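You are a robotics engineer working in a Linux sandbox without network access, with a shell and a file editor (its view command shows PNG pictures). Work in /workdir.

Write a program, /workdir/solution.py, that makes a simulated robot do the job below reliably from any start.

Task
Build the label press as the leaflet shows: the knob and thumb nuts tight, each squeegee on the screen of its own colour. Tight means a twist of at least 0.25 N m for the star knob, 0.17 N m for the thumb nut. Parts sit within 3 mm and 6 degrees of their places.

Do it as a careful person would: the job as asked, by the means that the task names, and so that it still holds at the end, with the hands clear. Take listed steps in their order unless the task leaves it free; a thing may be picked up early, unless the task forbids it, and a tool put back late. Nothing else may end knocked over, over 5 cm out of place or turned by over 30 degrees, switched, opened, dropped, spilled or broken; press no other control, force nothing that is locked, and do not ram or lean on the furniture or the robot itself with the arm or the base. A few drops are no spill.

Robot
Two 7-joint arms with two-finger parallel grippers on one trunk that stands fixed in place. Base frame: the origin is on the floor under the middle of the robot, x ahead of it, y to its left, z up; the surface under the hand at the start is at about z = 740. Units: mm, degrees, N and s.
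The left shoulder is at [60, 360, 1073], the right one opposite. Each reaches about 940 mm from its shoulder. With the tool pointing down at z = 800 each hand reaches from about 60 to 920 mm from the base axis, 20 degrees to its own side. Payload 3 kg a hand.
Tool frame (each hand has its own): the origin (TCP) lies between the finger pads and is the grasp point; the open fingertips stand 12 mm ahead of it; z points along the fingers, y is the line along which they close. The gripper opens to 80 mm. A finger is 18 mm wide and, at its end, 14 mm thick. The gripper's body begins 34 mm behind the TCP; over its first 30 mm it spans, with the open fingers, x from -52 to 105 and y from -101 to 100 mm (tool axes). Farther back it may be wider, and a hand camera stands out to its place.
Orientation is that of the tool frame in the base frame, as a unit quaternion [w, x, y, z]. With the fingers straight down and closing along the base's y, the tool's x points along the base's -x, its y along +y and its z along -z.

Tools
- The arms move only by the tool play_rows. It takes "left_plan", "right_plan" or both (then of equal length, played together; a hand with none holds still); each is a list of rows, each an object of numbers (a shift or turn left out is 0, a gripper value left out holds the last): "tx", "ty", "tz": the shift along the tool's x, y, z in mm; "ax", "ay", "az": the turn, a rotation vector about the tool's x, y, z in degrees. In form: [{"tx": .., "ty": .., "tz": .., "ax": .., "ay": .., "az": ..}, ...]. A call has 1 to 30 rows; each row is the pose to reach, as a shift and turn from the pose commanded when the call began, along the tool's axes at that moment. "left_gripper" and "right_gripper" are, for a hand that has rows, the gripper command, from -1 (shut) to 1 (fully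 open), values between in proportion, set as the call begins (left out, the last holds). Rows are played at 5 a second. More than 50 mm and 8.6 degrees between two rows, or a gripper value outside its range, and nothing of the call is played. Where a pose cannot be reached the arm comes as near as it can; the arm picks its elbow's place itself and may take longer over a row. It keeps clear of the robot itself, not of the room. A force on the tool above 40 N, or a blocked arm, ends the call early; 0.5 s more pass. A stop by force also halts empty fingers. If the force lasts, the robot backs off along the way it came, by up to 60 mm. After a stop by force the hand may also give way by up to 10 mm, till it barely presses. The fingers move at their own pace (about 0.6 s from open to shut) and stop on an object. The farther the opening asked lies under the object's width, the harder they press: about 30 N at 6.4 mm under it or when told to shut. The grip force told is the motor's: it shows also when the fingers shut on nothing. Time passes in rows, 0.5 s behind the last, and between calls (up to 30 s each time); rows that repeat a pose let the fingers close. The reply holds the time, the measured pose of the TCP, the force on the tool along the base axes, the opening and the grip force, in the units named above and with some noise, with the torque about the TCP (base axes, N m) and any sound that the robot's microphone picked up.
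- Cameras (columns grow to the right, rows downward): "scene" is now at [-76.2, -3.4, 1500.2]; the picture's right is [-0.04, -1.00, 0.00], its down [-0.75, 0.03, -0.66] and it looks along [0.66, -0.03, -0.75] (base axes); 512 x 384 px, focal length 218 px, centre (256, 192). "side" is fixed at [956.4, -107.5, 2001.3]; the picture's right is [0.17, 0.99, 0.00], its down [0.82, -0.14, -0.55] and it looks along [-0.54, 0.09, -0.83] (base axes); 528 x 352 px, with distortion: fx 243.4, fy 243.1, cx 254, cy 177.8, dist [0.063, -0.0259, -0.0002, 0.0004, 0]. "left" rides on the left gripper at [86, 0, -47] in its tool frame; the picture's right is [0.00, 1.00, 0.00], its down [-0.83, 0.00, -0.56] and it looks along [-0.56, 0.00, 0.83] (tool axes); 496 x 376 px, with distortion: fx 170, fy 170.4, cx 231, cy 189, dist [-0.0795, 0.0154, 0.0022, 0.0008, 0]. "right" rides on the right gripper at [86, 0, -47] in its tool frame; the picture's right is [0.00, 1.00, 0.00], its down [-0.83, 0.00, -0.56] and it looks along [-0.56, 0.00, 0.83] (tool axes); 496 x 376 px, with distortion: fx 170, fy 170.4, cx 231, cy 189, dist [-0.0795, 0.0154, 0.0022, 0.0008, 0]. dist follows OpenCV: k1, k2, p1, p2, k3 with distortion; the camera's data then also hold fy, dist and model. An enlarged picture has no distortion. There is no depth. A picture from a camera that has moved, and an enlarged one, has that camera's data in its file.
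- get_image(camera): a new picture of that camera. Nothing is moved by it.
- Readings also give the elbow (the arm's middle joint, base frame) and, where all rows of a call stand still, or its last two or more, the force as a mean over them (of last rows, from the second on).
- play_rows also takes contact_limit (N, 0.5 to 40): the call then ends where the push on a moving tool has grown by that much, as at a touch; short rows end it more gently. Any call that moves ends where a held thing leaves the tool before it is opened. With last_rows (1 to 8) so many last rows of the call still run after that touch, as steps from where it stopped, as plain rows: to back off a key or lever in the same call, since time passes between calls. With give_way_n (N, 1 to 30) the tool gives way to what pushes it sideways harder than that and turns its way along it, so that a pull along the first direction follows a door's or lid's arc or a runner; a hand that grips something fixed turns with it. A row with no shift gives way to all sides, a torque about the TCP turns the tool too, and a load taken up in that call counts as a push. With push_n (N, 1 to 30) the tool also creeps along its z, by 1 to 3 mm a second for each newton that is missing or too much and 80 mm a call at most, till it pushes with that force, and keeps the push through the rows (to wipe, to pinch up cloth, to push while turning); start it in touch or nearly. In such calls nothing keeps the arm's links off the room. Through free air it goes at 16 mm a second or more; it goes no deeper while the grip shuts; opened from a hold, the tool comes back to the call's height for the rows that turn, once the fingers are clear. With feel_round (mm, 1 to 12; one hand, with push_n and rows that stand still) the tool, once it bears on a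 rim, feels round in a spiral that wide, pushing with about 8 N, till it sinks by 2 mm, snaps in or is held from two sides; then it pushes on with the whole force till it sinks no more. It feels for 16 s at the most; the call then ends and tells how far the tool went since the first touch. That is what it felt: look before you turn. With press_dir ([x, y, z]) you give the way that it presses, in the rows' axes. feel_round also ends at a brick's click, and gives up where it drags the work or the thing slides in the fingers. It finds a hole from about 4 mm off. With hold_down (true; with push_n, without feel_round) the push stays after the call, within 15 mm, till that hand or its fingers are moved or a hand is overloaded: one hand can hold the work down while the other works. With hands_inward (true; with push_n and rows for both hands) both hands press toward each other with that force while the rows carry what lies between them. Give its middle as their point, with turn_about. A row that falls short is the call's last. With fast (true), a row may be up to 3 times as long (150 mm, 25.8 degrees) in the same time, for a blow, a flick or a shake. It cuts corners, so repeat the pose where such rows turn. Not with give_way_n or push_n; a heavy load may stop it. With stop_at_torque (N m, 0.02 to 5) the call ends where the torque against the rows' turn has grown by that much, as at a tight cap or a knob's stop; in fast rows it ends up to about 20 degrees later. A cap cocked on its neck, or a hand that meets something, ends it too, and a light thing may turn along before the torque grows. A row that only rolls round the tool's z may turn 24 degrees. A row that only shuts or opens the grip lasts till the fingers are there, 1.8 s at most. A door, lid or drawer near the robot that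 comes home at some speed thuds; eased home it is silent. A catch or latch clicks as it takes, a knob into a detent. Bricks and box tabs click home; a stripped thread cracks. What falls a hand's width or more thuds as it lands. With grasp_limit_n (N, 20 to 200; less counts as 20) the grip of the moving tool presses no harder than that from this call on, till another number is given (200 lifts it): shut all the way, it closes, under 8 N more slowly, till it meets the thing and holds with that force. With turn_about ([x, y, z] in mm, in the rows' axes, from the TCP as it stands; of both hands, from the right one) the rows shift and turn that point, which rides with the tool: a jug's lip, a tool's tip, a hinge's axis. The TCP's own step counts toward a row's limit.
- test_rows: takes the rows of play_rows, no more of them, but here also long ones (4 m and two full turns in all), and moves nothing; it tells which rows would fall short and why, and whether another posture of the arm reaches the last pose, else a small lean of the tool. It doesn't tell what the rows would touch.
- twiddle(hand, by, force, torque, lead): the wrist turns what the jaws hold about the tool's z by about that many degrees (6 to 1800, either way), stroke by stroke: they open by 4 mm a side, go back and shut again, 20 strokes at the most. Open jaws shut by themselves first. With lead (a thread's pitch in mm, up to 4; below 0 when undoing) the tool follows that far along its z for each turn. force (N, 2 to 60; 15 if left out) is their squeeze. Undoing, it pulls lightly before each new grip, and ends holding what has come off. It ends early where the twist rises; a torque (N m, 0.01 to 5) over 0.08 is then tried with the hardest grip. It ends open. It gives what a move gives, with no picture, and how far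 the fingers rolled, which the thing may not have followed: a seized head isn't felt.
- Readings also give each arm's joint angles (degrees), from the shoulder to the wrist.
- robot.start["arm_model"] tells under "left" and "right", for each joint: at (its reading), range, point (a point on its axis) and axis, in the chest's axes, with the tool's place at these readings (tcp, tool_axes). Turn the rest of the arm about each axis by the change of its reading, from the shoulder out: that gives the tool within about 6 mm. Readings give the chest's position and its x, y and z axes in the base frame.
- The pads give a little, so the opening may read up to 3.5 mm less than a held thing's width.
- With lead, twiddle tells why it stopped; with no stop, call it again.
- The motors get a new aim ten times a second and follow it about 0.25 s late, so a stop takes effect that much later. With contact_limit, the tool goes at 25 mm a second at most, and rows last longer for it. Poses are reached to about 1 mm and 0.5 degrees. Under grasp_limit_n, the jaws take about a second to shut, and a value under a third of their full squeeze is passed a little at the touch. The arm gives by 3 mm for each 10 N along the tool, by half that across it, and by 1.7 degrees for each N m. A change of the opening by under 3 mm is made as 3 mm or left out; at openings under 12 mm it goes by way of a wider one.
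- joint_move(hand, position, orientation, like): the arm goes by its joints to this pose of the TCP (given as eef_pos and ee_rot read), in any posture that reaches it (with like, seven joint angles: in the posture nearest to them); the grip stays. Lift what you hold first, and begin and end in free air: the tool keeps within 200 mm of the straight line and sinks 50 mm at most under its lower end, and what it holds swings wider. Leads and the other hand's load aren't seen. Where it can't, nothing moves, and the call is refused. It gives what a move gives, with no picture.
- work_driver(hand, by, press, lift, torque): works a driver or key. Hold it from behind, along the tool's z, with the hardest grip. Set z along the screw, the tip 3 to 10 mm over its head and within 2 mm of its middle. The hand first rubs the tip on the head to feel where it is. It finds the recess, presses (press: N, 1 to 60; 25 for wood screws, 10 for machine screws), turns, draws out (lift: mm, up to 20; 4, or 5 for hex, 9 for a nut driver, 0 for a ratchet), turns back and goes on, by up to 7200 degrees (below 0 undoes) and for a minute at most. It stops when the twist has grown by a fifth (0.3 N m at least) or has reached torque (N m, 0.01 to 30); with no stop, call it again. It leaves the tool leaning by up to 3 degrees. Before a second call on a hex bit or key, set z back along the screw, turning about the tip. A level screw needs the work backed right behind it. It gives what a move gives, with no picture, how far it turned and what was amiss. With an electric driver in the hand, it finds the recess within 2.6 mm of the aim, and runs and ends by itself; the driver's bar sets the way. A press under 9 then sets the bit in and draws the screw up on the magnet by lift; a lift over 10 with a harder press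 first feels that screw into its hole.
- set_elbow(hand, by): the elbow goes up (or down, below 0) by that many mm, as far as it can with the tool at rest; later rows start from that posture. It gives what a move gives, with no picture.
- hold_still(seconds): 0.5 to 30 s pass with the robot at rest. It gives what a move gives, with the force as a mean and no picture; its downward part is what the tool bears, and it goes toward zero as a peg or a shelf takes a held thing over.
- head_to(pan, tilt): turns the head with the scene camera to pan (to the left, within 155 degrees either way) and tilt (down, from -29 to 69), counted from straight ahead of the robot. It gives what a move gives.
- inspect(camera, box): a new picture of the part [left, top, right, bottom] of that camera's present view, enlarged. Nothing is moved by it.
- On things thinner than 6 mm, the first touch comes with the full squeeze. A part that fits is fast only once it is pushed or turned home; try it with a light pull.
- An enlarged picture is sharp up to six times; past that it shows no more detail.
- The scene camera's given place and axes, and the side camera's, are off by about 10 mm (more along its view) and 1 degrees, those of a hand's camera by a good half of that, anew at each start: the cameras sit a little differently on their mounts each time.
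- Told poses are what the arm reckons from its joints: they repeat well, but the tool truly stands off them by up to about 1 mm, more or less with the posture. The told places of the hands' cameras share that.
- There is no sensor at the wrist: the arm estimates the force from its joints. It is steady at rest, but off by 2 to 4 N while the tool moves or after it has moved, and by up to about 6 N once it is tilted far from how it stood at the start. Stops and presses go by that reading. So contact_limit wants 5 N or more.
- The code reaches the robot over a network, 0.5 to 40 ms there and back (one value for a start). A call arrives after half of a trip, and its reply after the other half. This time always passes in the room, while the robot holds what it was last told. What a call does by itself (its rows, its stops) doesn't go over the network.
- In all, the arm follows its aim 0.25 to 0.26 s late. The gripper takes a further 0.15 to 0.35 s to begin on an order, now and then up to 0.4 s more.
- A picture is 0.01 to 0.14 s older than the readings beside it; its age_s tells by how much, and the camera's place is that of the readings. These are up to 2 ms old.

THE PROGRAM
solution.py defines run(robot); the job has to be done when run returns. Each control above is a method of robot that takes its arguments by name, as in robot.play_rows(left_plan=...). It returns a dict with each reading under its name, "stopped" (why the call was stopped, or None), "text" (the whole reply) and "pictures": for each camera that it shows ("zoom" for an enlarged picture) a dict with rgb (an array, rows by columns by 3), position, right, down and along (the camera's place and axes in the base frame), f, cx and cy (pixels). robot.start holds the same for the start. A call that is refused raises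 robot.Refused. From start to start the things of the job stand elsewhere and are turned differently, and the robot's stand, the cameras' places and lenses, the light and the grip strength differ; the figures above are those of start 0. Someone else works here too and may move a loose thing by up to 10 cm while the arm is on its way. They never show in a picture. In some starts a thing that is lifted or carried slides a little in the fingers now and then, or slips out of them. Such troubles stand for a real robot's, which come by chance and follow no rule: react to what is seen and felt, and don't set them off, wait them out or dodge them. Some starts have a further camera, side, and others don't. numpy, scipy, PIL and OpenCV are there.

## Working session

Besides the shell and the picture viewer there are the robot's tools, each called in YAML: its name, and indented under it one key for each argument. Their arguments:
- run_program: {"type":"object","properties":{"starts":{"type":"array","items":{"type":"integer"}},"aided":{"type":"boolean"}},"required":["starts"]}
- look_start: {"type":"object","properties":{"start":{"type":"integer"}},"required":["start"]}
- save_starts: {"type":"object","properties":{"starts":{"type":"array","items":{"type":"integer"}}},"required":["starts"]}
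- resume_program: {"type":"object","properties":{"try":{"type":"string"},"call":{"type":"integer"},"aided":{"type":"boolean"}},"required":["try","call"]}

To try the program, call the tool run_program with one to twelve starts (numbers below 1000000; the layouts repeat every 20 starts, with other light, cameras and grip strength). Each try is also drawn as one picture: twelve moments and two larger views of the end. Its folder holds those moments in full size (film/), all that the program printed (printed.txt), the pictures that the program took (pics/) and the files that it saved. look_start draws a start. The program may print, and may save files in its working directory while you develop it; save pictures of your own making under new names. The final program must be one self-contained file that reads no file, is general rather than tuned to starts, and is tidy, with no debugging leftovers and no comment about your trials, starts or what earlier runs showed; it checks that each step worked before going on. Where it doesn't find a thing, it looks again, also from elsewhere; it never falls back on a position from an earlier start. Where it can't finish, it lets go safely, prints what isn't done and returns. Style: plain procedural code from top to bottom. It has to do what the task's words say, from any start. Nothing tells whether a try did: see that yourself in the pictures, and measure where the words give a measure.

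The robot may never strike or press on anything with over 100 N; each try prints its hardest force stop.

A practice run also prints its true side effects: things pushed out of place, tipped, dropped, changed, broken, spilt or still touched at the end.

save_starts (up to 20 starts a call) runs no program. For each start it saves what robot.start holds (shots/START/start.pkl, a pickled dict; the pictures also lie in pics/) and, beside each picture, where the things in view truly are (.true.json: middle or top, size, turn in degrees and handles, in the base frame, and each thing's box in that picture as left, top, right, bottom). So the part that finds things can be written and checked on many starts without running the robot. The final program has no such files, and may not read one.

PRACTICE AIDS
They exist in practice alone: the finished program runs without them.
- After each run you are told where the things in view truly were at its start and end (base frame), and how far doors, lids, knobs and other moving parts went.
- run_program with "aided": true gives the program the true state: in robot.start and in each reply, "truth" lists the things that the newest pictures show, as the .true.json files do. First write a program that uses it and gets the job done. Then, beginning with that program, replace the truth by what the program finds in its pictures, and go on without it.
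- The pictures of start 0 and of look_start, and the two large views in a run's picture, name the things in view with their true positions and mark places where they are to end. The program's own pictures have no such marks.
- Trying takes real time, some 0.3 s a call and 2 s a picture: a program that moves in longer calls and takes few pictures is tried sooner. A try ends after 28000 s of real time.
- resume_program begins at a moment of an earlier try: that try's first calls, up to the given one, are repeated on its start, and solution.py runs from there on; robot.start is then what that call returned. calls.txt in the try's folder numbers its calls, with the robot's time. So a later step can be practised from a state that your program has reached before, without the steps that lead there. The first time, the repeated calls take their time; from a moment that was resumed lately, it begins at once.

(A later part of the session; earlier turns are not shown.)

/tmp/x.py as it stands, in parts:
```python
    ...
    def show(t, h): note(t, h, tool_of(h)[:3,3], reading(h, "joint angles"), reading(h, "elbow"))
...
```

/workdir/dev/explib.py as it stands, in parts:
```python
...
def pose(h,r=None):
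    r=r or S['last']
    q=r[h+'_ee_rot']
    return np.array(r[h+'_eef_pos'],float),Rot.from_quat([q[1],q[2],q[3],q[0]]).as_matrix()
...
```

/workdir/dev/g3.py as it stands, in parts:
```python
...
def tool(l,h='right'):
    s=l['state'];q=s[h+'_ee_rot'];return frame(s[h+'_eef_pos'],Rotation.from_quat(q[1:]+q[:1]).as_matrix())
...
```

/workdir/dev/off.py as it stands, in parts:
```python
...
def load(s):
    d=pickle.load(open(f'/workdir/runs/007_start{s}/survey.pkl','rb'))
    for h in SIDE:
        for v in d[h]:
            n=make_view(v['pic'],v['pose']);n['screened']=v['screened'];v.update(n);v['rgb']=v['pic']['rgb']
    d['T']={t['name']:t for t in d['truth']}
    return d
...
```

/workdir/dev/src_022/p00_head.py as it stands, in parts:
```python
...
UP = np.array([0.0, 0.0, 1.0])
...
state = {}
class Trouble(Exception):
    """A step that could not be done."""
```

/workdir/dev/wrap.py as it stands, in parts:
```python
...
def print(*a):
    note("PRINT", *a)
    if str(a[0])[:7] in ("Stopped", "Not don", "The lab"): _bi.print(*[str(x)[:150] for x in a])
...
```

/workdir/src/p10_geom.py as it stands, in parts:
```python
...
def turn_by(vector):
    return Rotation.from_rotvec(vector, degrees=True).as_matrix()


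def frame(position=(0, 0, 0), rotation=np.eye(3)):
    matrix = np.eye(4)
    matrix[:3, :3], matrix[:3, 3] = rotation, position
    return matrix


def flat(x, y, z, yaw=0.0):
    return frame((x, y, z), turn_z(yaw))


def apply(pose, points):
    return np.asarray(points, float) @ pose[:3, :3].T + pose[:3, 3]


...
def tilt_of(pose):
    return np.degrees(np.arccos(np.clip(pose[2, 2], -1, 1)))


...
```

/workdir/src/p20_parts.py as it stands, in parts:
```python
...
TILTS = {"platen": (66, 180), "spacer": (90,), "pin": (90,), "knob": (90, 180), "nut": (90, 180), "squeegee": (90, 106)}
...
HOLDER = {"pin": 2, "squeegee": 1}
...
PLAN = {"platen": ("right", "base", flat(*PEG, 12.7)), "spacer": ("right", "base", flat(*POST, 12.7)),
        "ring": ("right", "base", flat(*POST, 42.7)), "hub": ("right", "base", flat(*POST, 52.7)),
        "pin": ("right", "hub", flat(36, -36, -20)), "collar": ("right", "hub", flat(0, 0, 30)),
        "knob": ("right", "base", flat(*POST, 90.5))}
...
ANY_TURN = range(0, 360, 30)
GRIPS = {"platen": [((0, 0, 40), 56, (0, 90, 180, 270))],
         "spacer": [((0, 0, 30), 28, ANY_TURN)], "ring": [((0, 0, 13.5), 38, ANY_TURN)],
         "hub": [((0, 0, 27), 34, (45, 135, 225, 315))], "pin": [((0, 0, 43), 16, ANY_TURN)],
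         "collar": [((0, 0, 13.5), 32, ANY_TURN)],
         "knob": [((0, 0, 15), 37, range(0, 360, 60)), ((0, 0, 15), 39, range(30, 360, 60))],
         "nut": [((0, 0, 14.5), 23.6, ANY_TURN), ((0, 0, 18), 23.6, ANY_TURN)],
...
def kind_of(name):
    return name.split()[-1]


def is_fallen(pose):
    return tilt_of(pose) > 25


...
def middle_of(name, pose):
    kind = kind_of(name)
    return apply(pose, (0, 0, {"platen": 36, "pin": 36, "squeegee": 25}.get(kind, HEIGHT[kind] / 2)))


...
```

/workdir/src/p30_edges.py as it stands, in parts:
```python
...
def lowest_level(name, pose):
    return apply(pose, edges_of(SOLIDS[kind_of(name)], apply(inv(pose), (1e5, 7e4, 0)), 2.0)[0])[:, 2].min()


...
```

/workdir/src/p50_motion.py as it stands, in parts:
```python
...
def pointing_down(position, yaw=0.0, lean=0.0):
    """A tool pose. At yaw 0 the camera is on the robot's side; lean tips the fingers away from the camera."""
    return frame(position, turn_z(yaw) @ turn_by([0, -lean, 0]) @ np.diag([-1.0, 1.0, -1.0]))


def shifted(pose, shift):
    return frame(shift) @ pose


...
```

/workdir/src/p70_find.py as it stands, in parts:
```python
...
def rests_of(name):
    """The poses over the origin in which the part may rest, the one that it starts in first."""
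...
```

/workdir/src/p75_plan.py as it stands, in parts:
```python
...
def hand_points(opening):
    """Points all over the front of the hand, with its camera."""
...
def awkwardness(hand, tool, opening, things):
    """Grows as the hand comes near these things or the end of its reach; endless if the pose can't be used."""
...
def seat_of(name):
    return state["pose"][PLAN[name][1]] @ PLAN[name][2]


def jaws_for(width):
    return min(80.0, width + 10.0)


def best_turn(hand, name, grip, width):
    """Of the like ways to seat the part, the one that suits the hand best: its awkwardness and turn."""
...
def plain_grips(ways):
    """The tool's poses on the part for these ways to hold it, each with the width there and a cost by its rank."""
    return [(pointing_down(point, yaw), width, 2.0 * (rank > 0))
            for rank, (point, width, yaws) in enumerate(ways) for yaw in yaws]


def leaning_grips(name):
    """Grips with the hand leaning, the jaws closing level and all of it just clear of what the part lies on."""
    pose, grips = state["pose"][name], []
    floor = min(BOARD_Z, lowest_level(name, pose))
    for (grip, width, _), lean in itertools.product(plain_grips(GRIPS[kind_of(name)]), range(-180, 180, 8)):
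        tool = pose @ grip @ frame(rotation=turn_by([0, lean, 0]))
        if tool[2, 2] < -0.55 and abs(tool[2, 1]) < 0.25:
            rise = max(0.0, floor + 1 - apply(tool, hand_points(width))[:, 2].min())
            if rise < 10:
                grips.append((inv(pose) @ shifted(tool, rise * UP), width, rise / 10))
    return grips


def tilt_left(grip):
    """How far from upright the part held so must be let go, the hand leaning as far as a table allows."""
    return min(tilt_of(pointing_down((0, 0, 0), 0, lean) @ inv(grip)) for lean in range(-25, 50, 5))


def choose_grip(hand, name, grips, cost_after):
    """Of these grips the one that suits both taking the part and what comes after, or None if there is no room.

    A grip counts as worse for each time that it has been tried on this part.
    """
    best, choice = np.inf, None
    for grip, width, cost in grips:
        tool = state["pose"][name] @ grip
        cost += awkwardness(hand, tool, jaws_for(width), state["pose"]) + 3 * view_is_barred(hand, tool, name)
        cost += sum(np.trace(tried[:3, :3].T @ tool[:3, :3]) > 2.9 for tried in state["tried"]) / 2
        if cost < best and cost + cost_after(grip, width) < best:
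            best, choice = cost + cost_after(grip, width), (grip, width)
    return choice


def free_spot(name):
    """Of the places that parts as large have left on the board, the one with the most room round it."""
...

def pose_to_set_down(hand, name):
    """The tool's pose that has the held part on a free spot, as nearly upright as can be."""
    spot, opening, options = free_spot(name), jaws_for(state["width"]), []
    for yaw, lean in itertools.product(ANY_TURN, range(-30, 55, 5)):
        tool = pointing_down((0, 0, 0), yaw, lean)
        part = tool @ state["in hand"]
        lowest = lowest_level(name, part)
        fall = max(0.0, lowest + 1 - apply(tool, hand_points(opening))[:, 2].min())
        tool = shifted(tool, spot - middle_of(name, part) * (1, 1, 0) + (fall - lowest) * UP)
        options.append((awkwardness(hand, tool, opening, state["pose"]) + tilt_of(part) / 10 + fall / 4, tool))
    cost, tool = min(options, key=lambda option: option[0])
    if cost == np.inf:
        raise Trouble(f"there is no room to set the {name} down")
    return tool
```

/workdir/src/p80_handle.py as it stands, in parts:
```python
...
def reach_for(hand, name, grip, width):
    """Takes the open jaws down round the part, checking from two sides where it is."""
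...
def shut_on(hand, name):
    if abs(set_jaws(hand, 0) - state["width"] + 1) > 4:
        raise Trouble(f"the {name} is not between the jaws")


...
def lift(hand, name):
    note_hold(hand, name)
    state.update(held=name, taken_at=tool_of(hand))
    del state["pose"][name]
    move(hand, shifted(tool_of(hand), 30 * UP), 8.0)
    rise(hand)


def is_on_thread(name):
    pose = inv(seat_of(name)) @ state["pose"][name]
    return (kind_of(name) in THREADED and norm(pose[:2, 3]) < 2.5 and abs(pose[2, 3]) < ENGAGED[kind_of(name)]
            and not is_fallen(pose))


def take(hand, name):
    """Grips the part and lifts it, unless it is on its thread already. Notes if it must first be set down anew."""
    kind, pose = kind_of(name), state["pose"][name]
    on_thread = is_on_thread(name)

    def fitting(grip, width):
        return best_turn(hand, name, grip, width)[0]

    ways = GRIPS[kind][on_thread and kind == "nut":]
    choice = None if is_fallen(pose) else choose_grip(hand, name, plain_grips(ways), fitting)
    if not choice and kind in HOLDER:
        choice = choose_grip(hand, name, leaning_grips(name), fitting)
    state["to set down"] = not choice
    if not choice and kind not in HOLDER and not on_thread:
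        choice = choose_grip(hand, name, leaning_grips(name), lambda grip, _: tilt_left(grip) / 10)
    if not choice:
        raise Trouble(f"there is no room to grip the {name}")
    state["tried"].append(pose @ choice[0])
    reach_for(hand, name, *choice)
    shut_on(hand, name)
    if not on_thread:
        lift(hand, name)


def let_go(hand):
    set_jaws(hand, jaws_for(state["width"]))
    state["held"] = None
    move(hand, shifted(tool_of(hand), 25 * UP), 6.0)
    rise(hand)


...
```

View /workdir/dev/m.png

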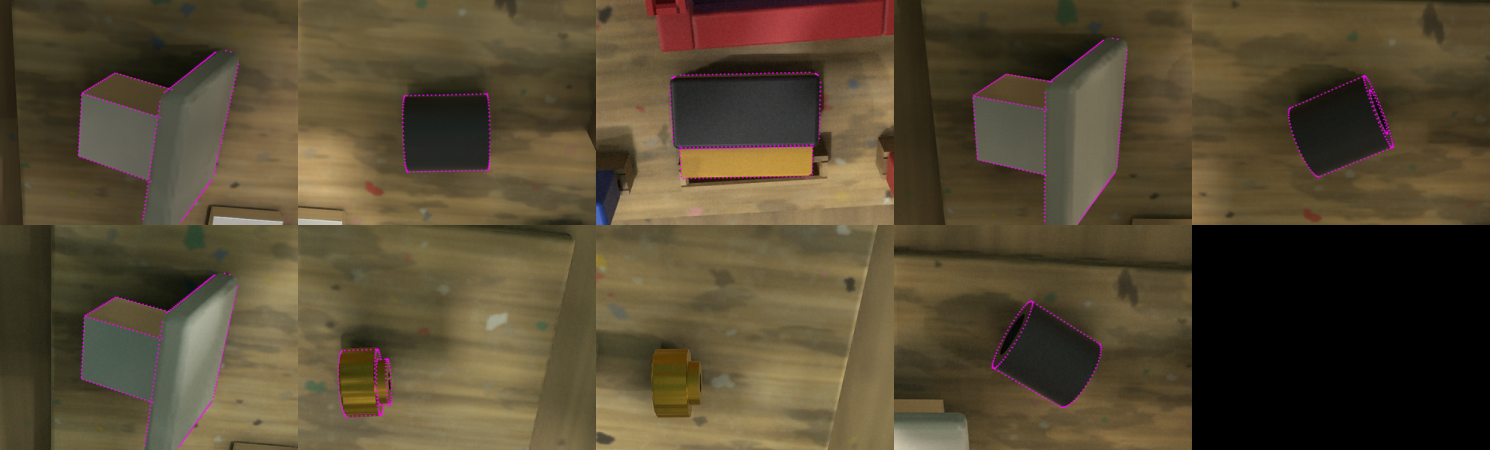

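```bash
cd /workdir; cat dev/show.py | head -40; cat > dev/f2.py <<'EOF'
_n=__name__;__name__='x';exec(open('/workdir/dev/show.py').read());__name__=_n
import time, copy
def plan(name):
    hand=PLAN[name][0]; kind,pose=kind_of(name),state['pose'][name]
    fitting=lambda grip,width: best_turn(hand,name,grip,width)[0]
    choice=None if is_fallen(pose) else choose_grip(hand,name,plain_grips(GRIPS[kind]),fitting)
    if not choice and kind in HOLDER: choice=choose_grip(hand,name,leaning_grips(name),fitting)
    sd=not choice
    if not choice and kind not in HOLDER: choice=choose_grip(hand,name,leaning_grips(name),lambda g,_: tilt_left(g)/10)
    if not choice: return 'NO GRIP'
    g,w=choice; tool=pose@g
    s=f'lean {180-tilt_of(tool):.0f} w {w} z {tool[2,3]:.0f} inpart {g[:3,3].round(0)}'
    if sd:
        state['in hand'],state['width']=inv(g),w; del state['pose'][name]
        try:
            t=pose_to_set_down(hand,name); p=t@inv(g)
            s+=f' -> set lean {180-tilt_of(t):.0f} tilt {tilt_of(p):.0f} fall {lowest_level(name,p)-749:.1f}'
        except Trouble as e: s+=' -> '+str(e)
    else:
        t=seat_of(name)@best_turn(hand,name,g,w)[1]@g; s+=f' -> direct lean {180-tilt_of(t):.0f}'
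    return s
rng=np.random.default_rng(0)
for run in ['021_start20','021_start24']:
    F={}
    for f in sorted(glob.glob(f'/workdir/runs/{run}/state_*.pkl'),key=lambda s:int(s.split('_')[-1][:-4])):
        S=pickle.load(open(f,'rb')); n=[p for p in PLAN if p not in S['fitted']][0]; F[n]=S
    home={n:np.r_[p[:2,3],749] for n,p in F['platen']['pose'].items() if n in PLAN}
    for n in ['platen','spacer','pin','knob','red nut','black nut','red squeegee','blue squeegee']:
        if n not in F: continue
        for tilt in TILTS[kind_of(n)]:
          for k in range(2):
            state.clear(); state.update(copy.deepcopy(F[n])); state.update(home=home,tried=[])
            r=[r for r in rests_of(n) if abs(tilt_of(r)-tilt)<1][0]
            state['pose'][n]=flat(*(home[n][:2]+(rng.uniform(-8,8,2) if kind_of(n) not in HOLDER else (-30,0))),0,rng.uniform(0,360))@r
            t=time.time(); print(run[-2:],n,tilt,plan(n),f'{time.time()-t:.0f}s')
EOF
cd dev; timeout 550 python3 f2.py
```

```text
exec(open('/workdir/dev/off.py').read())
def fits_of(run):
    f=open(f'{run}/fits.pkl','rb');F=[]
    while True:
        try: F.append(pickle.load(f))
        except EOFError: return F
def view_of(run,i):
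    v=pickle.load(open(f'{run}/v/{i}.pkl','rb'))
    if 'png' in v: v['rgb']=cv2.imdecode(v['png'],1)
    v['image']=cv2.GaussianBlur(v['rgb'].astype(np.float32),(0,0),0.9);return v
def rundir(a): return sorted(glob.glob(f'/workdir/runs/{a}' if '_' in a else f'/workdir/runs/{a}_*'))[0]
if __name__=='__main__':
    run=rundir(sys.argv[1]);F=fits_of(run);ims=[];k=float(sys.argv[2]);cols=int(sys.argv[3])
    for a in sys.argv[4:]:
        i=int(a.rstrip('r'));v=view_of(run,i)
        im=cv2.resize(v['rgb'],None,fx=k,fy=k,interpolation=cv2.INTER_CUBIC)
        last={f['kind']:f for f in F if i in f['ids']}
        for f,c in zip(last.values() if a[-1]!='r' else [],[(255,0,255),(0,255,0),(0,255,255),(255,255,0)]*5):
            j=f['ids'].index(i);w=dict(v,screened=f['screened'][j],pose=f['poses'][j])
            draw(w,f['solids'],f['pose'],max(0.7,7/scale_of(w,f['pose'][:3,3])),f['others'],k,im,c)
        cv2.putText(im,str(i),(5,20),0,0.6,(255,255,0),2);ims.append(im)
    sheet(ims,cols)
20 platen 66 lean 22 w 56 z 777 inpart [-0. -0. 40.] -> set lean 40 tilt 4 fall -0.0 2s
20 platen 66 lean 30 w 56 z 777 inpart [ 0. -0. 40.] -> set lean 35 tilt 1 fall 0.0 2s
20 platen 180 lean 0 w 56 z 762 inpart [ 0.  0. 31.] -> set lean 30 tilt 150 fall 0.0 1s
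20 platen 180 lean 0 w 56 z 762 inpart [ 0.  0. 31.] -> set lean 30 tilt 150 fall 0.0 1s
20 spacer 90 lean 6 w 28 z 763 inpart [-0.  0. 30.] -> set lean 35 tilt 49 fall 0.0 1s
20 spacer 90 lean 46 w 28 z 765 inpart [ 0.  2. 30.] -> set lean 35 tilt 9 fall 0.0 2s
20 pin 90 lean 14 w 16 z 764 inpart [ 0.  7. 43.] -> direct lean 76 2s
20 pin 90 lean 14 w 16 z 764 inpart [ 0.  7. 43.] -> direct lean 76 3s
20 knob 90 lean 38 w 39 z 767 inpart [-0.  0. 15.] -> set lean 30 tilt 22 fall 0.0 1s
20 knob 90 lean 46 w 39 z 767 inpart [ 0.  0. 15.] -> set lean 30 tilt 14 fall 0.3 1s
20 knob 180 lean 8 w 39 z 763 inpart [ 0. -0.  6.] -> set lean 30 tilt 142 fall 0.0 2s
20 knob 180 lean 8 w 39 z 763 inpart [0. 0. 6.] -> set lean 30 tilt 142 fall -0.0 1s
20 red nut 90 lean 38 w 23.6 z 765 inpart [ 0.  5. 18.] -> set lean 30 tilt 22 fall 0.0 2s
20 red nut 90 lean 46 w 23.6 z 765 inpart [ 0.  4. 18.] -> set lean 30 tilt 14 fall 0.0 2s
20 red nut 180 NO GRIP 0s
20 red nut 180 NO GRIP 0s
20 black nut 90 lean 14 w 23.6 z 764 inpart [ 0.  3. 14.] -> set lean 30 tilt 46 fall 0.0 2s
20 black nut 90 lean 46 w 23.6 z 765 inpart [ 0.  4. 15.] -> set lean 30 tilt 14 fall 0.8 2s
20 black nut 180 NO GRIP 0s
20 black nut 180 NO GRIP 0s
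20 red squeegee 90 lean 10 w 54 z 763 inpart [ 0.  7. 35.] -> direct lean 100 0s
20 red squeegee 90 lean 10 w 54 z 763 inpart [-0.  7. 35.] -> direct lean 100 0s
20 red squeegee 106 lean 6 w 54 z 763 inpart [ 0.  7. 33.] -> direct lean 100 0s
20 red squeegee 106 NO GRIP 0s
20 blue squeegee 90 lean 46 w 54 z 765 inpart [ 0.  9. 35.] -> direct lean 44 0s
20 blue squeegee 90 NO GRIP 0s
20 blue squeegee 106 NO GRIP 0s
20 blue squeegee 106 lean 38 w 54 z 765 inpart [ 0.  9. 32.] -> direct lean 68 0s
24 platen 66 lean 22 w 56 z 777 inpart [ 0. -0. 40.] -> set lean 40 tilt 4 fall -0.0 1s
24 platen 66 lean 22 w 56 z 777 inpart [-0. -0. 40.] -> set lean 40 tilt 4 fall -0.0 1s
24 platen 180 lean 0 w 56 z 762 inpart [ 0. -0. 31.] -> set lean 30 tilt 150 fall 0.0 2s
24 platen 180 lean 0 w 56 z 762 inpart [-0. -0. 31.] -> set lean 30 tilt 150 fall 0.0 1s
24 spacer 90 lean 54 w 28 z 766 inpart [-0.  3. 30.] -> set lean 35 tilt 1 fall 0.0 1s
24 spacer 90 lean 46 w 28 z 765 inpart [ 0.  2. 30.] -> set lean 35 tilt 9 fall 0.0 2s
24 pin 90 lean 14 w 16 z 764 inpart [ 0.  7. 43.] -> direct lean 76 3s
24 pin 90 lean 14 w 16 z 764 inpart [ 0.  7. 43.] -> direct lean 76 2s
24 knob 90 lean 38 w 39 z 767 inpart [-0.  0. 15.] -> set lean 30 tilt 22 fall 0.0 1s
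24 knob 90 lean 38 w 39 z 767 inpart [-0.  0. 15.] -> set lean 30 tilt 22 fall 0.0 1s
24 knob 180 lean 8 w 39 z 763 inpart [0. 0. 6.] -> set lean 30 tilt 142 fall 0.0 2s
24 knob 180 lean 8 w 39 z 763 inpart [0. 0. 6.] -> set lean 30 tilt 142 fall 0.0 2s
24 red nut 90 lean 46 w 23.6 z 765 inpart [-0.  4. 18.] -> set lean 30 tilt 14 fall -0.0 2s
24 red nut 90 lean 46 w 23.6 z 765 inpart [-0.  4. 14.] -> set lean 30 tilt 14 fall 0.8 2s
24 red nut 180 NO GRIP 0s
24 red nut 180 NO GRIP 0s
24 black nut 90 lean 46 w 23.6 z 765 inpart [ 0.  4. 14.] -> set lean 30 tilt 14 fall 0.8 2s
24 black nut 90 lean 46 w 23.6 z 765 inpart [ 0.  4. 18.] -> set lean 30 tilt 14 fall 0.0 2s
24 black nut 180 NO GRIP 0s
24 black nut 180 NO GRIP 0s
24 red squeegee 90 lean 10 w 54 z 763 inpart [ 0.  7. 35.] -> direct lean 100 0s
24 red squeegee 90 lean 10 w 54 z 763 inpart [-0.  7. 35.] -> direct lean 100 0s
24 red squeegee 106 NO GRIP 0s
24 red squeegee 106 NO GRIP 0s
24 blue squeegee 90 NO GRIP 0s
24 blue squeegee 90 NO GRIP 0s
24 blue squeegee 106 lean 42 w 54 z 765 inpart [-0.  9. 32.] -> direct lean 148 0s
24 blue squeegee 106 NO GRIP 0s
```

```bash
cd /workdir; for r in runs/018_* runs/019_* runs/021_*; do grep -H -E "true .* tilt ([1-9][0-9]|1[0-9][0-9])" $r/log.txt | grep -v held | awk '{print}' | head -2 | cut -c1-170; done; echo; grep -h -E "SOUND" runs/018_*/log.txt runs/019_*/log.txt runs/021_*/log.txt | sed 's/^\[[0-9|]*\] *//' | sort | uniq -c | sort -rn | head; grep -E "stopped.*(left|slip|fell|lost)" runs/018_*/log.txt runs/019_*/log.txt runs/021_*/log.txt | cut -c1-200 | head -30
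```

```text
runs/018_start15/log.txt:[816|1332]    true 148 blue label squeegee [539. 177. 823.] 16.00 tilt 10 in tool [ 3.66 -0.43 77.09] 
runs/018_start17/log.txt:[711|1190]    true 128 yellow label squeegee [753.  -1. 822.] -88.00 tilt 10 in tool [-12.07   3.51  76.55] 
runs/019_start22/log.txt:[327|481]    true 62 star knob [ 546. -263.  759.] 84.00 tilt 180 in tool [  1.02  59.1  225.  ] 
runs/019_start22/log.txt:[330|485]    true 63 star knob [ 546. -263.  759.] 84.00 tilt 180 in tool [-50.75  17.72 224.34] 

      3 SOUND ['heard: thud']
runs/018_start1/log.txt:[60|128]   stopped play_rows stopped in row 18 (right hand): the held thing left the tool; the commanded pose is now the measured one
runs/018_start1/log.txt:[60|128] drag stopped in row 18 (right hand): the held thing left the tool; the commanded pose is now the measured one [-0.3  1.2  0.4] 0.00
runs/018_start1/log.txt:[367|697]   stopped play_rows stopped in row 20 (left hand): the force on the tool changed by as much as was asked; the commanded pose now l
runs/018_start1/log.txt:[435|788]   stopped play_rows stopped in row 12 (left hand): the force on the tool changed by as much as was asked; the commanded pose now l
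runs/018_start1/log.txt:[469|834]   stopped play_rows stopped in row 20 (left hand): the force on the tool changed by as much as was asked; the commanded pose now l
runs/018_start1/log.txt:[622|1054]   stopped play_rows stopped in row 4 (right hand): the held thing left the tool; the commanded pose is now the measured one
runs/018_start1/log.txt:[792|1272]   stopped play_rows stopped in row 11 (left hand): the force on the tool changed by as much as was asked; the commanded pose now l
runs/018_start11/log.txt:[410|782]   stopped play_rows stopped in row 13 (left hand): the force on the tool changed by as much as was asked; the commanded pose now l
runs/018_start12/log.txt:[408|738]   stopped play_rows stopped in row 3 (left hand): the held thing left the tool; the commanded pose is now the measured one
runs/018_start14/log.txt:[60|126]   stopped play_rows stopped in row 13 (right hand): the held thing left the tool; the commanded pose is now the measured one
runs/018_start14/log.txt:[60|126] drag stopped in row 13 (right hand): the held thing left the tool; the commanded pose is now the measured one [ 0.5  0.5 -1.1] 0.00
runs/018_start14/log.txt:[83|162]   stopped play_rows stopped in row 10 (right hand): the held thing left the tool; the commanded pose is now the measured one
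runs/018_start14/log.txt:[83|162] drag stopped in row 10 (right hand): the held thing left the tool; the commanded pose is now the measured one [0.6 0.8 0. ] 0.00
runs/018_start14/log.txt:[544|934]   stopped play_rows stopped in row 4 (right hand): the held thing left the tool; the commanded pose is now the measured one
runs/018_start14/log.txt:[571|967]   stopped play_rows stopped in row 8 (right hand): the held thing left the tool; the commanded pose is now the measured one
runs/018_start14/log.txt:[571|967] TROUBLE yellow nut the right hand was stopped on its way: stopped in row 8 (right hand): the held thing left the tool; the commanded pose is now the measured one <58
runs/018_start15/log.txt:[60|130]   stopped play_rows stopped in row 13 (right hand): the held thing left the tool; the commanded pose is now the measured one
runs/018_start15/log.txt:[60|130] drag stopped in row 13 (right hand): the held thing left the tool; the commanded pose is now the measured one [0.  0.  0.3] 0.00
runs/018_start17/log.txt:[362|710]   stopped play_rows stopped in row 19 (left hand): the force on the tool changed by as much as was asked; the commanded pose now l
runs/018_start17/log.txt:[396|755]   stopped play_rows stopped in row 20 (left hand): the force on the tool changed by as much as was asked; the commanded pose now l
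runs/018_start17/log.txt:[464|844]   stopped play_rows stopped in row 13 (left hand): the force on the tool changed by as much as was asked; the commanded pose now l
runs/018_start18/log.txt:[361|689]   stopped play_rows stopped in row 19 (left hand): the force on the tool changed by as much as was asked; the commanded pose now l
runs/018_start18/log.txt:[385|718]   stopped play_rows stopped in row 4 (left hand): the held thing left the tool; the commanded pose is now the measured one
runs/018_start18/log.txt:[423|778]   stopped play_rows stopped in row 20 (left hand): the force on the tool changed by as much as was asked; the commanded pose now l
runs/018_start19/log.txt:[429|794]   stopped play_rows stopped in row 12 (left hand): the force on the tool changed by as much as was asked; the commanded pose now l
runs/018_start19/log.txt:[463|839]   stopped play_rows stopped in row 14 (left hand): the force on the tool changed by as much as was asked; the commanded pose now l
runs/018_start3/log.txt:[410|755]   stopped play_rows stopped in row 20 (left hand): the force on the tool changed by as much as was asked; the commanded pose now l
runs/018_start4/log.txt:[123|220]   stopped play_rows stopped in row 4 (right hand): the held thing left the tool; the commanded pose is now the measured one
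runs/018_start6/log.txt:[453|820]   stopped play_rows stopped in row 20 (left hand): the force on the tool changed by as much as was asked; the commanded pose now l
runs/018_start9/log.txt:[446|836]   stopped play_rows stopped in row 20 (left hand): the force on the tool changed by as much as was asked; the commanded pose now l
```

```bash
cd /workdir; grep -E "stopped play.*held thing left" runs/018_*/log.txt runs/019_*/log.txt runs/021_*/log.txt | sed -E 's/stopped play_rows stopped in//; s/: the held thing left.*one//; s/the commanded.*\[/[/; s/runs.//; s/.log.txt//' | cut -c1-150; sed -n '/== state knob/,$p' runs/019_start22/log.txt | cut -c1-190 | head -50
```

```text
018_start1:[60|128]    row 18 (right hand)
018_start1:[622|1054]    row 4 (right hand)
018_start12:[408|738]    row 3 (left hand)
018_start14:[60|126]    row 13 (right hand)
018_start14:[83|162]    row 10 (right hand)
018_start14:[544|934]    row 4 (right hand)
018_start14:[571|967]    row 8 (right hand)
018_start15:[60|130]    row 13 (right hand)
018_start18:[385|718]    row 4 (left hand)
018_start4:[123|220]    row 4 (right hand)
019_start22:[320|473]    row 4 (right hand): the held thing left the tool; [ 541.1 -321.5  865.8]
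019_start32:[324|467]    row 6 (right hand): the held thing left the tool; [ 555.6 -210.3  909.6]
019_start32:[558|977]    row 5 (right hand): the held thing left the tool; [ 461.6 -384.2  911.6]
019_start36:[61|135]    row 20 (right hand): the held thing left the tool; [495.5 -36.4 767.9]
019_start37:[314|471]    row 4 (right hand): the held thing left the tool; [ 552.2 -391.2  793.7]
021_start20:[668|1182]    row 3 (right hand)
021_start24:[861|1465]    row 4 (right hand)
[303|453] == state knob
[307|458]    true 59 star knob [ 541. -322.  759.] -95.00 tilt 0 in tool [ 60.48   0.27 151.46] 
[307|458]    fit knob [59] sup 0.98 d <0.62 -0.17 -0.35 | 0.00 -0.00 -0.63> at [ 541.36 -321.15  748.68] -5.10 tilt 0
[311|462]    true 60 star knob [ 541. -322.  759.] -95.00 tilt 0 in tool [-0.06 -0.7  31.9 ] 
[311|462]    fit knob [60] sup 0.93 d <-0.31 0.10 -0.12 | -0.00 -0.01 -0.05> at [ 541.07 -321.03  748.56] -5.10 tilt 0
[311|462]    fit knob [59, 60] sup 0.93 d <0.33 -0.06 -0.31 | -0.00 -0.02 0.07> at [ 541.39 -321.12  748.25] -5.00 tilt 0
[318|470]    true 61 star knob [ 541. -322.  759.] -95.00 tilt 0 in tool [ 0.74 -0.67  3.7 ] 
[318|470]    fit knob [61] sup 0.88 d <0.11 -0.34 -0.57 | -0.00 -0.08 0.29> at [ 541.27 -321.45  748.82] -5.30 tilt 0
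[320|473]   stopped play_rows stopped in row 4 (right hand): the held thing left the tool; the commanded pose is now the [ 541.1 -321.5  865.8]
[320|473] PRINT knob: the right hand was stopped in row 4 (right hand): the held thing left the tool; the commanded pose is now the measured one
[327|481]    true 62 star knob [ 546. -263.  759.] 84.00 tilt 180 in tool [  1.02  59.1  225.  ] 
[330|485]    true 63 star knob [ 546. -263.  759.] 84.00 tilt 180 in tool [-50.75  17.72 224.34] 
[330|485]    fit knob [62, 63] sup 0.65 d <0.67 0.68 -0.03 | 0.00 0.00 -1.53> at [ 544.97 -263.82  748.97] -1.50 tilt 0
[330|485]    fit knob [62, 63] sup 0.68 d <0.83 0.68 0.02 | 0.00 0.00 -2.50> at [ 546.63 -260.82  740.02] -2.50 tilt 0
[330|485] locate knob True <546.63 -260.82 740.02 | 0.00 0.00 -2.50>
[334|491]    true 64 star knob [ 546. -263.  759.] 84.00 tilt 180 in tool [ 57.99  -0.99 151.63] 
[334|491]    fit knob [64] sup 0.48 d <-0.17 -1.05 0.42 | -0.00 -0.00 -2.68> at [ 546.42 -261.86  740.44] -5.20 tilt 0
[338|495]    true 65 star knob [ 546. -263.  759.] 84.00 tilt 180 in tool [ 0.58 -0.26 24.11] 
[338|495]    fit knob [65] sup 0.53 d <1.96 0.09 0.21 | -0.00 0.00 -0.41> at [ 548.38 -261.95  740.64] -5.60 tilt 0
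[338|495]    fit knob [64, 65] sup 0.78 d <-2.06 -0.16 2.50 | -0.00 -0.01 -0.13> at [ 546.32 -261.91  743.15] -5.70 tilt 0
[341|499]   stopped play_rows stopped in row 11 (right hand): the force on the tool changed by as much as was asked; the [ 546.5 -261.5  761. ]
[348|507]    true 66 star knob [ 546. -263.  759.] 84.00 tilt 180 in tool [  6.3   0.5 225. ] 
[351|511]    true 67 star knob [ 546. -263.  759.] 84.00 tilt 180 in tool [  7.61  -0.58 224.49] 
[351|511]    fit knob [66, 67] sup 0.61 d <0.08 0.51 -0.04 | 0.00 -0.00 -1.06> at [ 544.9  -262.9   752.96] -1.10 tilt 0
[351|511]    fit knob [66, 67] sup 0.68 d <0.79 0.96 -0.02 | 0.00 -0.00 -1.68> at [ 545.6  -262.44  748.98] -1.70 tilt 0
[351|511] locate knob True <545.60 -262.44 748.98 | 0.00 -0.00 -1.68>
[355|517]    true 68 star knob [ 546. -263.  759.] 84.00 tilt 180 in tool [ 59.93  -0.07 150.76] 
[355|517]    fit knob [68] sup 0.64 d <0.45 0.99 -0.12 | 0.00 -0.01 -3.87> at [ 546.08 -261.47  748.86] -5.50 tilt 0
[359|522]    true 69 star knob [ 546. -263.  759.] 84.00 tilt 180 in tool [ 0.51 -1.31 32.  ] 
[359|522]    fit knob [69] sup 0.35 d <-0.58 -0.28 -0.10 | -0.00 0.00 -1.18> at [ 545.48 -261.68  748.76] -6.70 tilt 0
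[365|528]    true 70 star knob [ 546. -263.  759.] 84.00 tilt 180 in tool [  5.8   -0.59 224.6 ] 
[368|532]    true 71 star knob [ 546. -263.  759.] 84.00 tilt 180 in tool [  7.28  -0.66 224.92] 
[368|532]    fit knob [70, 71] sup 0.58 d <0.06 0.16 -0.03 | 0.00 -0.00 -1.57> at [ 544.65 -262.8   752.97] -1.60 tilt 0
[368|532]    fit knob [70, 71] sup 0.67 d <0.81 0.81 -0.02 | 0.00 -0.00 -1.89> at [ 545.39 -262.16  748.98] -1.90 tilt 0
[368|532] locate knob True <545.39 -262.16 748.98 | 0.00 -0.00 -1.89>
[372|538]    true 72 star knob [ 546. -263.  759.] 84.00 tilt 180 in tool [ 59.73   0.21 151.4 ] 
[372|538]    fit knob [72] sup 0.63 d <0.87 0.31 -0.09 | 0.00 -0.00 -3.55> at [ 546.27 -261.88  748.89] -5.40 tilt 0
[376|542]    true 73 star knob [ 546. -263.  759.] 84.00 tilt 180 in tool [ 0.37 -1.34 32.2 ] 
[376|542]    fit knob [73] sup 0.39 d <-0.33 0.05 -0.06 | -0.00 0.00 -0.37> at [ 545.94 -261.8   748.82] -5.80 tilt 0
[382|549]    true 74 star knob [ 546. -263.  759.] 84.00 tilt 180 in tool [  4.86  -0.86 224.03] 
[385|552]    true 75 star knob [ 546. -263.  759.] 84.00 tilt 180 in tool [  6.68   1.21 224.71] 
[385|552]    fit knob [74, 75] sup 0.60 d <0.72 0.19 0.02 | 0.00 -0.00 -2.71> at [ 546.99 -261.69  740.02] -2.70 tilt 0
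[385|552]    fit knob [74, 75] sup 0.65 d <0.54 0.99 -0.03 | 0.00 -0.00 -1.85> at [ 545.3  -262.39  748.97] -1.90 tilt 0
[385|552] locate knob True <545.30 -262.39 748.97 | 0.00 -0.00 -1.85>
[389|558]    true 76 star knob [ 546. -263.  759.] 84.00 tilt 180 in tool [ 59.31  -0.43 151.2 ] 
[389|558]    fit knob [76] sup 0.66 d <0.77 0.60 -0.08 | 0.00 -0.00 -3.45> at [ 546.1  -261.82  748.9 ] -5.30 tilt 0
[393|562]    true 77 star knob [ 546. -263.  759.] 84.00 tilt 180 in tool [-0.58 -0.99 32.39] 
[393|562]    fit knob [77] sup 0.37 d <-0.40 0.02 -0.07 | -0.00 0.00 -1.12> at [ 545.7  -261.75  748.82] -6.40 tilt 0
[399|568]    true 78 star knob [ 546. -263.  759.] 84.00 tilt 180 in tool [  5.3   -1.2  224.92] 
[402|572]    true 79 star knob [ 546. -263.  759.] 84.00 tilt 180 in tool [  7.19   1.33 224.29] 
```

```bash
cd /workdir; grep -n -B6 -A8 "TROUBLE yellow nut" runs/018_start14/log.txt | cut -c1-260 | head -30; for s in 021_start20 021_start24; do grep -B2 -A9 "stopped play.*held thing" runs/$s/log.txt | cut -c1-200; done
```

```text
371-[534|924]   posture right [  5.  18. -10. 149.  13.  14. -47.] 12
372-[536|925]    fit nut [100] sup 0.72 d <0.53 0.23 0.05 | -0.00 0.00 0.00> at [ 484.4  -417.78  749.07] 0.00
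373-[536|925]    fit nut [99, 100] sup 0.80 d <-0.61 -0.27 0.57 | -0.00 0.01 -0.00> at [ 483.8  -418.04  749.64] 0.00
374-[543|932]    fit nut [101] sup 0.70 d <-0.16 -0.27 -0.01 | 0.00 0.03 0.04> at [ 484.07 -418.3   749.65] -0.00
375-[543|932]    fit nut [101] sup 0.78 d <-1.58 -0.05 0.85 | -0.01 0.12 0.00> at [ 485.43 -417.57  748.8 ] -0.00
376-[544|934]   stopped play_rows stopped in row 4 (right hand): the held thing left the tool; the commanded pose is now the measured one
377:[544|934] TROUBLE yellow nut the yellow nut did not come up <483.60 -417.60 798.00 | -46.69 173.48 0.36> 0.00
378-[548|941]   posture right [  7. -13. -15. 146.  -5.  46.  -4.] 15
379-[551|945]   posture right [ 15. -14. -22. 147.  -7.  47. -72.] 22
380-[553|946]    fit nut [102, 103] sup 0.86 d <0.13 1.14 0.01 | -0.00 0.00 0.00> at [ 483.73 -417.96  749.01] 0.00
381-[555|950]   posture right [ 16.   5. -19. 141.   3.  34. -36.] 19
382-[557|951]    fit nut [104] sup 0.79 d <0.28 -0.21 0.02 | 0.00 0.00 -0.00> at [ 484.01 -418.17  749.04] 0.00
383-[559|953]   posture right [ 10.  18. -14. 149.  19.  14. -52.] 18
384-[561|954]    fit nut [105] sup 0.73 d <0.63 0.12 0.03 | -0.00 0.00 -0.00> at [ 484.63 -418.05  749.07] 0.00
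385-[561|954]    fit nut [104, 105] sup 0.77 d <-0.64 -0.23 0.52 | 0.00 0.01 0.00> at [ 483.99 -418.28  749.59] 0.00
386-[568|962]    fit nut [106] sup 0.71 d <-0.17 0.04 -0.04 | 0.00 0.02 -0.05> at [ 484.01 -418.17  749.53] 0.10
387-[568|962]    fit nut [106] sup 0.77 d <-1.13 0.02 0.60 | 0.02 0.06 -0.00> at [ 484.97 -417.61  748.93] 0.10
388-[571|967]   stopped play_rows stopped in row 8 (right hand): the held thing left the tool; the commanded pose is now the measured one
389-[571|967]   SOUND ['heard: thud']
390:[571|967] TROUBLE yellow nut the right hand was stopped on its way: stopped in row 8 (right hand): the held thing left the tool; the commanded pose is now the measured one <588.00 -198.70 901.00 | 41.89 -174.94 -0.18> 0.00
391-[574|973]   posture right [ 30.   7. -14. 122.   2.  50.  15.] 14
392-[577|977]   posture right [ 25.   7.  -8. 122.   1.  50. -53.] 8
393-[579|978]    fit nut [107, 108] sup 0.83 d <-0.45 -0.10 -0.00 | 0.00 -0.00 0.00> at [ 568.05 -237.8   749.  ] 0.00
394-[581|982]   posture right [ 26.  20. -11. 120.   6.  41. -19.] 11
395-[583|983]    fit nut [109] sup 0.83 d <0.16 -0.31 -0.06 | 0.00 -0.00 0.00> at [ 568.21 -238.12  748.93] 0.00
396-[585|986]   posture right [ 25.  27. -10. 131.  11.  23. -24.] 12
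397-[587|987]    fit nut [110] sup 0.83 d <0.17 0.37 0.17 | -0.00 -0.00 -0.00> at [ 568.38 -237.75  749.11] 0.00
398-[587|987]    fit nut [109, 110] sup 0.80 d <-0.22 -0.27 0.24 | 0.00 -0.00 0.00> at [ 568.16 -238.02  749.35] 0.00
--
403-[603|1005]   posture right [39. 51. -7. 75.  7. 55.  8.] 5
[659|1171]    fit nut [107] sup 0.88 d <-0.36 0.11 0.07 | 0.00 -0.00 -0.00> at [627.38   2.   814.79] 94.80 tilt 0
[666|1179]    fit nut [108] sup 0.88 d <-0.17 0.39 -0.11 | 0.00 0.01 -0.06> at [627.51   2.4  814.91] 94.90 tilt 0
[668|1182]   stopped play_rows stopped in row 3 (right hand): the held thing left the tool; the commanded pose is now the [627.    1.7 913.8] [ 1.1 -1.1  0.5] [ 44.8  32.2 -14.1  97.9   9.5  50.9  21.
[668|1182] PRINT yellow nut: the right hand was stopped in row 3 (right hand): the held thing left the tool; the commanded pose is now the measured one
[673|1189]    fit nut [109] sup 0.71 d <-1.11 0.21 -2.68 | -0.04 -1.23 -0.00> at [626.77   1.31 818.04] 94.80 tilt 1
[673|1189] height yellow nut sup 0.71 <-1.11 0.21 7.82 | -0.04 -1.23 -0.00>
[676|1192]    fit hub [110] sup 0.85 d <0.47 0.51 -0.16 | -0.01 -0.00 -0.23> at [563.64  -3.41 792.09] -85.40 tilt 0
[677|1192]    fit nut [111] sup 0.84 d <-0.25 -0.09 -2.18 | 0.29 -0.98 -0.00> at [627.57   1.51 818.36] 94.60 tilt 1
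[677|1192] height yellow nut sup 0.84 <-0.25 -0.09 8.32 | 0.29 -0.98 -0.00>
[680|1198]    fit hub [112] sup 0.90 d <0.12 1.54 0.14 | -0.00 -0.00 -0.19> at [565.18  -3.41 792.23] -85.60 tilt 0
[681|1198]    fit nut [113] sup 0.89 d <0.33 -0.01 3.30 | 0.05 -0.08 -0.00> at [629.     1.88 816.98] 94.40 tilt 0
[681|1198] height yellow nut sup 0.89 <0.33 -0.01 6.80 | 0.05 -0.08 -0.00>
[853|1455]    fit nut [119] sup 0.71 d <0.10 0.00 -0.07 | -0.00 -0.00 0.00> at [502.79   6.96 814.46] -95.10 tilt 0
[860|1464]    fit nut [120] sup 0.78 d <-0.11 -0.03 0.33 | -0.00 0.02 0.05> at [502.89   6.92 814.14] -95.20 tilt 0
[861|1465]   stopped play_rows stopped in row 4 (right hand): the held thing left the tool; the commanded pose is now the [503.    7.2 859.5] [ 0.4 -0.2  0.9] [ 35.9  22.8   3.8 122.   -2.6  35.1  47.
[861|1465] PRINT black nut: the right hand was stopped in row 4 (right hand): the held thing left the tool; the commanded pose is now the measured one
[867|1473]    fit nut [121] sup 0.76 d <0.44 -0.75 1.03 | 0.69 0.61 -0.00> at [502.4    6.52 814.6 ] -95.10 tilt 1
[867|1473] height black nut sup 0.76 <0.44 -0.75 4.53 | 0.69 0.61 -0.00>
[870|1476]    fit hub [122] sup 0.81 d <-0.00 -0.10 -0.13 | 0.00 -0.00 0.18> at [566.85   1.2  791.96] -94.90 tilt 0
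[871|1476]    fit nut [123] sup 0.87 d <0.72 -0.47 3.04 | -0.12 -0.71 0.00> at [502.54   6.03 816.47] -94.90 tilt 1
[871|1476] height black nut sup 0.87 <0.72 -0.47 6.54 | -0.12 -0.71 0.00>
[874|1482]    fit hub [124] sup 0.78 d <-0.22 0.33 -0.08 | 0.00 0.00 0.11> at [567.2    1.39 791.89] -94.80 tilt 0
[875|1482]    fit nut [125] sup 0.88 d <0.02 -0.28 -0.68 | -0.01 -0.64 0.00> at [503.14   6.77 816.18] -94.80 tilt 1
[875|1482] height black nut sup 0.88 <0.02 -0.28 6.32 | -0.01 -0.64 0.00>
```

```bash
cd /workdir; python3 - <<'EOF'
import re
p='src/p75_plan.py'; s=open(p).read()
a=s.index('def leaning_grips'); b=s.index('def choose_grip')
s=s[:a]+'''def leaning_grips(name):
    """Grips with the hand leaning, the jaws closing level and all of it just clear of what the part lies on."""
    pose, grips = state["pose"][name], []
    floor = lowest_level(name, pose)
    for (grip, width, _), lean in itertools.product(plain_grips(GRIPS[kind_of(name)]), range(-180, 180, 5)):
        tool = pose @ grip @ frame(rotation=turn_by([0, lean, 0]))
        if tool[2, 2] < -0.6 and abs(tool[2, 1]) < 0.25:
            raised = shifted(tool, max(0.0, floor + 1 - apply(tool, hand_points(width))[:, 2].min()) * UP)
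            over = raised[2, 3] - max(tool[2, 3], middle_of(name, pose)[2])
            if over < 10:
                grips.append((inv(pose) @ raised, width, max(0.0, over / 10)))
    return grips


def tilt_left(grip):
    """How far from upright the part held so must be let go, the hand leaning as far as a table allows."""
    return min(tilt_of(pointing_down((0, 0, 0), 0, lean) @ inv(grip)) for lean in range(-50, 35, 5))


'''+s[b:]
a=s.index('def pose_to_set_down')
s=s[:a]+'''def pose_to_set_down(hand, name):
    """The tool's pose that has the held part on a free spot: upright, or else lying so that it is easy to take."""
    spot, opening, options = free_spot(name), jaws_for(state["width"]), []
    for yaw, lean in itertools.product(ANY_TURN, range(-50, 45, 5)):
        tool = pointing_down((0, 0, 0), yaw, lean)
        part = tool @ state["in hand"]
        lowest = lowest_level(name, part)
        fall = max(0.0, lowest + 1 - apply(tool, hand_points(opening))[:, 2].min())
        tool = shifted(tool, spot - middle_of(name, part) * (1, 1, 0) + (fall - lowest) * UP)
        cost = awkwardness(hand, tool, opening, state["pose"]) + fall / 4
        cost += abs(tilt_of(part) - 90 * (kind_of(name) in HOLDER)) / 10
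        if tilt_of(part) > 45:
            next_tool = pointing_down(spot + 16 * UP, np.degrees(np.arctan2(part[1, 2], part[0, 2])), -45)
            cost += min(5.0, awkwardness(hand, next_tool, opening, state["pose"]))
        options.append((cost, tool))
    cost, tool = min(options, key=lambda option: option[0])
    if cost == np.inf:
        raise Trouble(f"there is no room to set the {name} down")
    return tool
'''
open(p,'w').write(s)
p='src/p80_handle.py'; s=open(p).read()
a=s.index('def take('); b=s.index('def let_go')
s=s[:a]+'''def plan_grip(hand, name):
    """Chooses how to take the part. Gives the grip, its width and whether the part must then be set down anew."""
    kind, on_thread = kind_of(name), is_on_thread(name)

    def fitting(grip, width):
        return best_turn(hand, name, grip, width)[0] if grip[2, 2] < -0.5 else np.inf

    def righting(grip, _):
        return 0.0 if kind in HOLDER else tilt_left(grip) / 10

    choice = None
    if not is_fallen(state["pose"][name]):
        choice = choose_grip(hand, name, plain_grips(GRIPS[kind][on_thread and kind == "nut":]), fitting)
    if not choice and kind in HOLDER:
        choice = choose_grip(hand, name, leaning_grips(name), fitting)
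    if choice:
        return *choice, False
    choice = None if on_thread else choose_grip(hand, name, leaning_grips(name), righting)
    if choice:
        return *choice, True
    raise Trouble(f"there is no room to grip the {name}")


def take(hand, name):
    """Grips the part and lifts it, unless it is on its thread already."""
    on_thread = is_on_thread(name)
    grip, width, state["to set down"] = plan_grip(hand, name)
    state["tried"].append(state["pose"][name] @ grip)
    reach_for(hand, name, grip, width)
    shut_on(hand, name)
    if not on_thread:
        lift(hand, name)


'''+s[b:]
open(p,'w').write(s)
EOF
cat > dev/f2.py <<'EOF'
_n=__name__;__name__='x';exec(open('/workdir/dev/show.py').read());__name__=_n
import time, copy
def plan(name):
    hand=PLAN[name][0]; s=''
    for step in range(5):
        pose=state['pose'][name]
        try: g,w,sd=plan_grip(hand,name)
        except Trouble as e: return s+' NO GRIP'
        tool=pose@g; s+=f' | pick {180-tilt_of(tool):.0f} z{tool[2,3]:.0f}'
        if not sd:
            t=seat_of(name)@best_turn(hand,name,g,w)[1]@g; return s+f' insert {180-tilt_of(t):.0f}'
        state['in hand'],state['width']=inv(g),w; del state['pose'][name]
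        try: t=pose_to_set_down(hand,name)
        except Trouble as e: return s+' NO ROOM'
        p=t@inv(g); s+=f' set {180-tilt_of(t):.0f} tilt {tilt_of(p):.0f} fall {lowest_level(name,p)-749:.1f}'
        R=[r for r in rests_of(name) if abs(lowest_level(name,r)-749)<1]
        r=min(R,key=lambda r:abs(tilt_of(r)-tilt_of(p)))
        m=middle_of(name,p); state['pose'][name]=flat(m[0],m[1],0,np.degrees(np.arctan2(p[1,2],p[0,2]))+90)@r
    return s+' ENDLESS'
rng=np.random.default_rng(0)
for run in sys.argv[1:]:
    F={}
    for f in sorted(glob.glob(f'/workdir/runs/{run}/state_*.pkl'),key=lambda s:int(s.split('_')[-1][:-4])):
        S=pickle.load(open(f,'rb')); n=[p for p in PLAN if p not in S['fitted']][0]; F[n]=S
    home={n:np.r_[p[:2,3],749] for n,p in F['platen']['pose'].items() if n in PLAN}
    for n in ['platen','spacer','pin','knob','red nut','black nut','red squeegee','blue squeegee']:
        if n not in F: continue
        for tilt in TILTS[kind_of(n)]:
          for k in range(2):
            state.clear(); state.update(copy.deepcopy(F[n])); state.update(home=home,tried=[])
            r=[r for r in rests_of(n) if abs(tilt_of(r)-tilt)<1][0]
            state['pose'][n]=flat(*(home[n][:2]+(rng.uniform(-8,8,2) if kind_of(n) not in HOLDER else (0,25))),0,rng.uniform(0,360))@r
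            t=time.time(); print(run[-2:],n,tilt,plan(n),f'{time.time()-t:.0f}s',flush=True)
EOF
cd dev; (timeout 550 python3 f2.py 021_start20 > f2a.txt 2>&1 &) ; timeout 550 python3 f2.py 021_start24 > f2b.txt 2>&1; sleep 5; cat f2a.txt f2b.txt
```

```text
20 platen 66  | pick 16 z777 set 50 tilt 0 fall 0.0 | pick 0 z789 insert 0 3s
20 platen 66  | pick 31 z777 set 35 tilt 0 fall 0.0 | pick 0 z789 insert 0 2s
20 platen 180  | pick 30 z767 set 50 tilt 100 fall 0.0 | pick 36 z777 set 30 tilt 0 fall 0.0 | pick 0 z789 insert 0 5s
20 platen 180  | pick 50 z765 set 35 tilt 95 fall 0.0 | pick 36 z777 set 30 tilt 0 fall 0.0 | pick 0 z789 insert 0 6s
20 spacer 90  | pick 0 z763 set 50 tilt 40 fall 0.0 | pick 0 z779 insert 0 5s
20 spacer 90  | pick 50 z765 set 35 tilt 5 fall 0.0 | pick 0 z779 insert 0 5s
20 pin 90  | pick 30 z765 insert 60 1s
20 pin 90  | pick 5 z763 set 5 tilt 90 fall 0.0 | pick 30 z765 insert 60 4s
Traceback (most recent call last):
  File "/workdir/dev/f2.py", line 33, in <module>
    t=time.time(); print(run[-2:],n,tilt,plan(n),f'{time.time()-t:.0f}s',flush=True)
                                         ~~~~^^^
  File "/workdir/dev/f2.py", line 7, in plan
    try: g,w,sd=plan_grip(hand,name)
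                ~~~~~~~~~^^^^^^^^^^^
  File "/workdir/src/p80_handle.py", line 88, in plan_grip
    choice = choose_grip(hand, name, plain_grips(GRIPS[kind][on_thread and kind == "nut":]), fitting)
                                                 ~~~~~~~~~~~^^^^^^^^^^^^^^^^^^^^^^^^^^^^^^
TypeError: slice indices must be integers or None or have an __index__ method
24 platen 66  | pick 16 z777 set 50 tilt 0 fall 0.0 | pick 0 z789 insert 0 2s
24 platen 66  | pick 26 z777 set 40 tilt 0 fall 0.0 | pick 0 z789 insert 0 2s
24 platen 180  | pick 50 z765 set 35 tilt 95 fall 0.0 | pick 36 z777 set 30 tilt 0 fall 0.0 | pick 0 z789 insert 0 5s
24 platen 180  | pick 50 z765 set 35 tilt 95 fall 0.0 | pick 36 z777 set 30 tilt 0 fall 0.0 | pick 0 z789 insert 0 6s
24 spacer 90  | pick 0 z763 set 50 tilt 40 fall 0.0 | pick 0 z779 insert 0 5s
24 spacer 90  | pick 50 z765 set 35 tilt 5 fall 0.0 | pick 0 z779 insert 0 4s
24 pin 90  | pick 15 z764 set 15 tilt 90 fall 0.0 | pick 30 z765 insert 60 4s
24 pin 90  | pick 30 z765 insert 60 1s
Traceback (most recent call last):
  File "/workdir/dev/f2.py", line 33, in <module>
    t=time.time(); print(run[-2:],n,tilt,plan(n),f'{time.time()-t:.0f}s',flush=True)
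                                         ~~~~^^^
  File "/workdir/dev/f2.py", line 7, in plan
    try: g,w,sd=plan_grip(hand,name)
                ~~~~~~~~~^^^^^^^^^^^
  File "/workdir/src/p80_handle.py", line 88, in plan_grip
    choice = choose_grip(hand, name, plain_grips(GRIPS[kind][on_thread and kind == "nut":]), fitting)
                                                 ~~~~~~~~~~~^^^^^^^^^^^^^^^^^^^^^^^^^^^^^^
TypeError: slice indices must be integers or None or have an __index__ method
```

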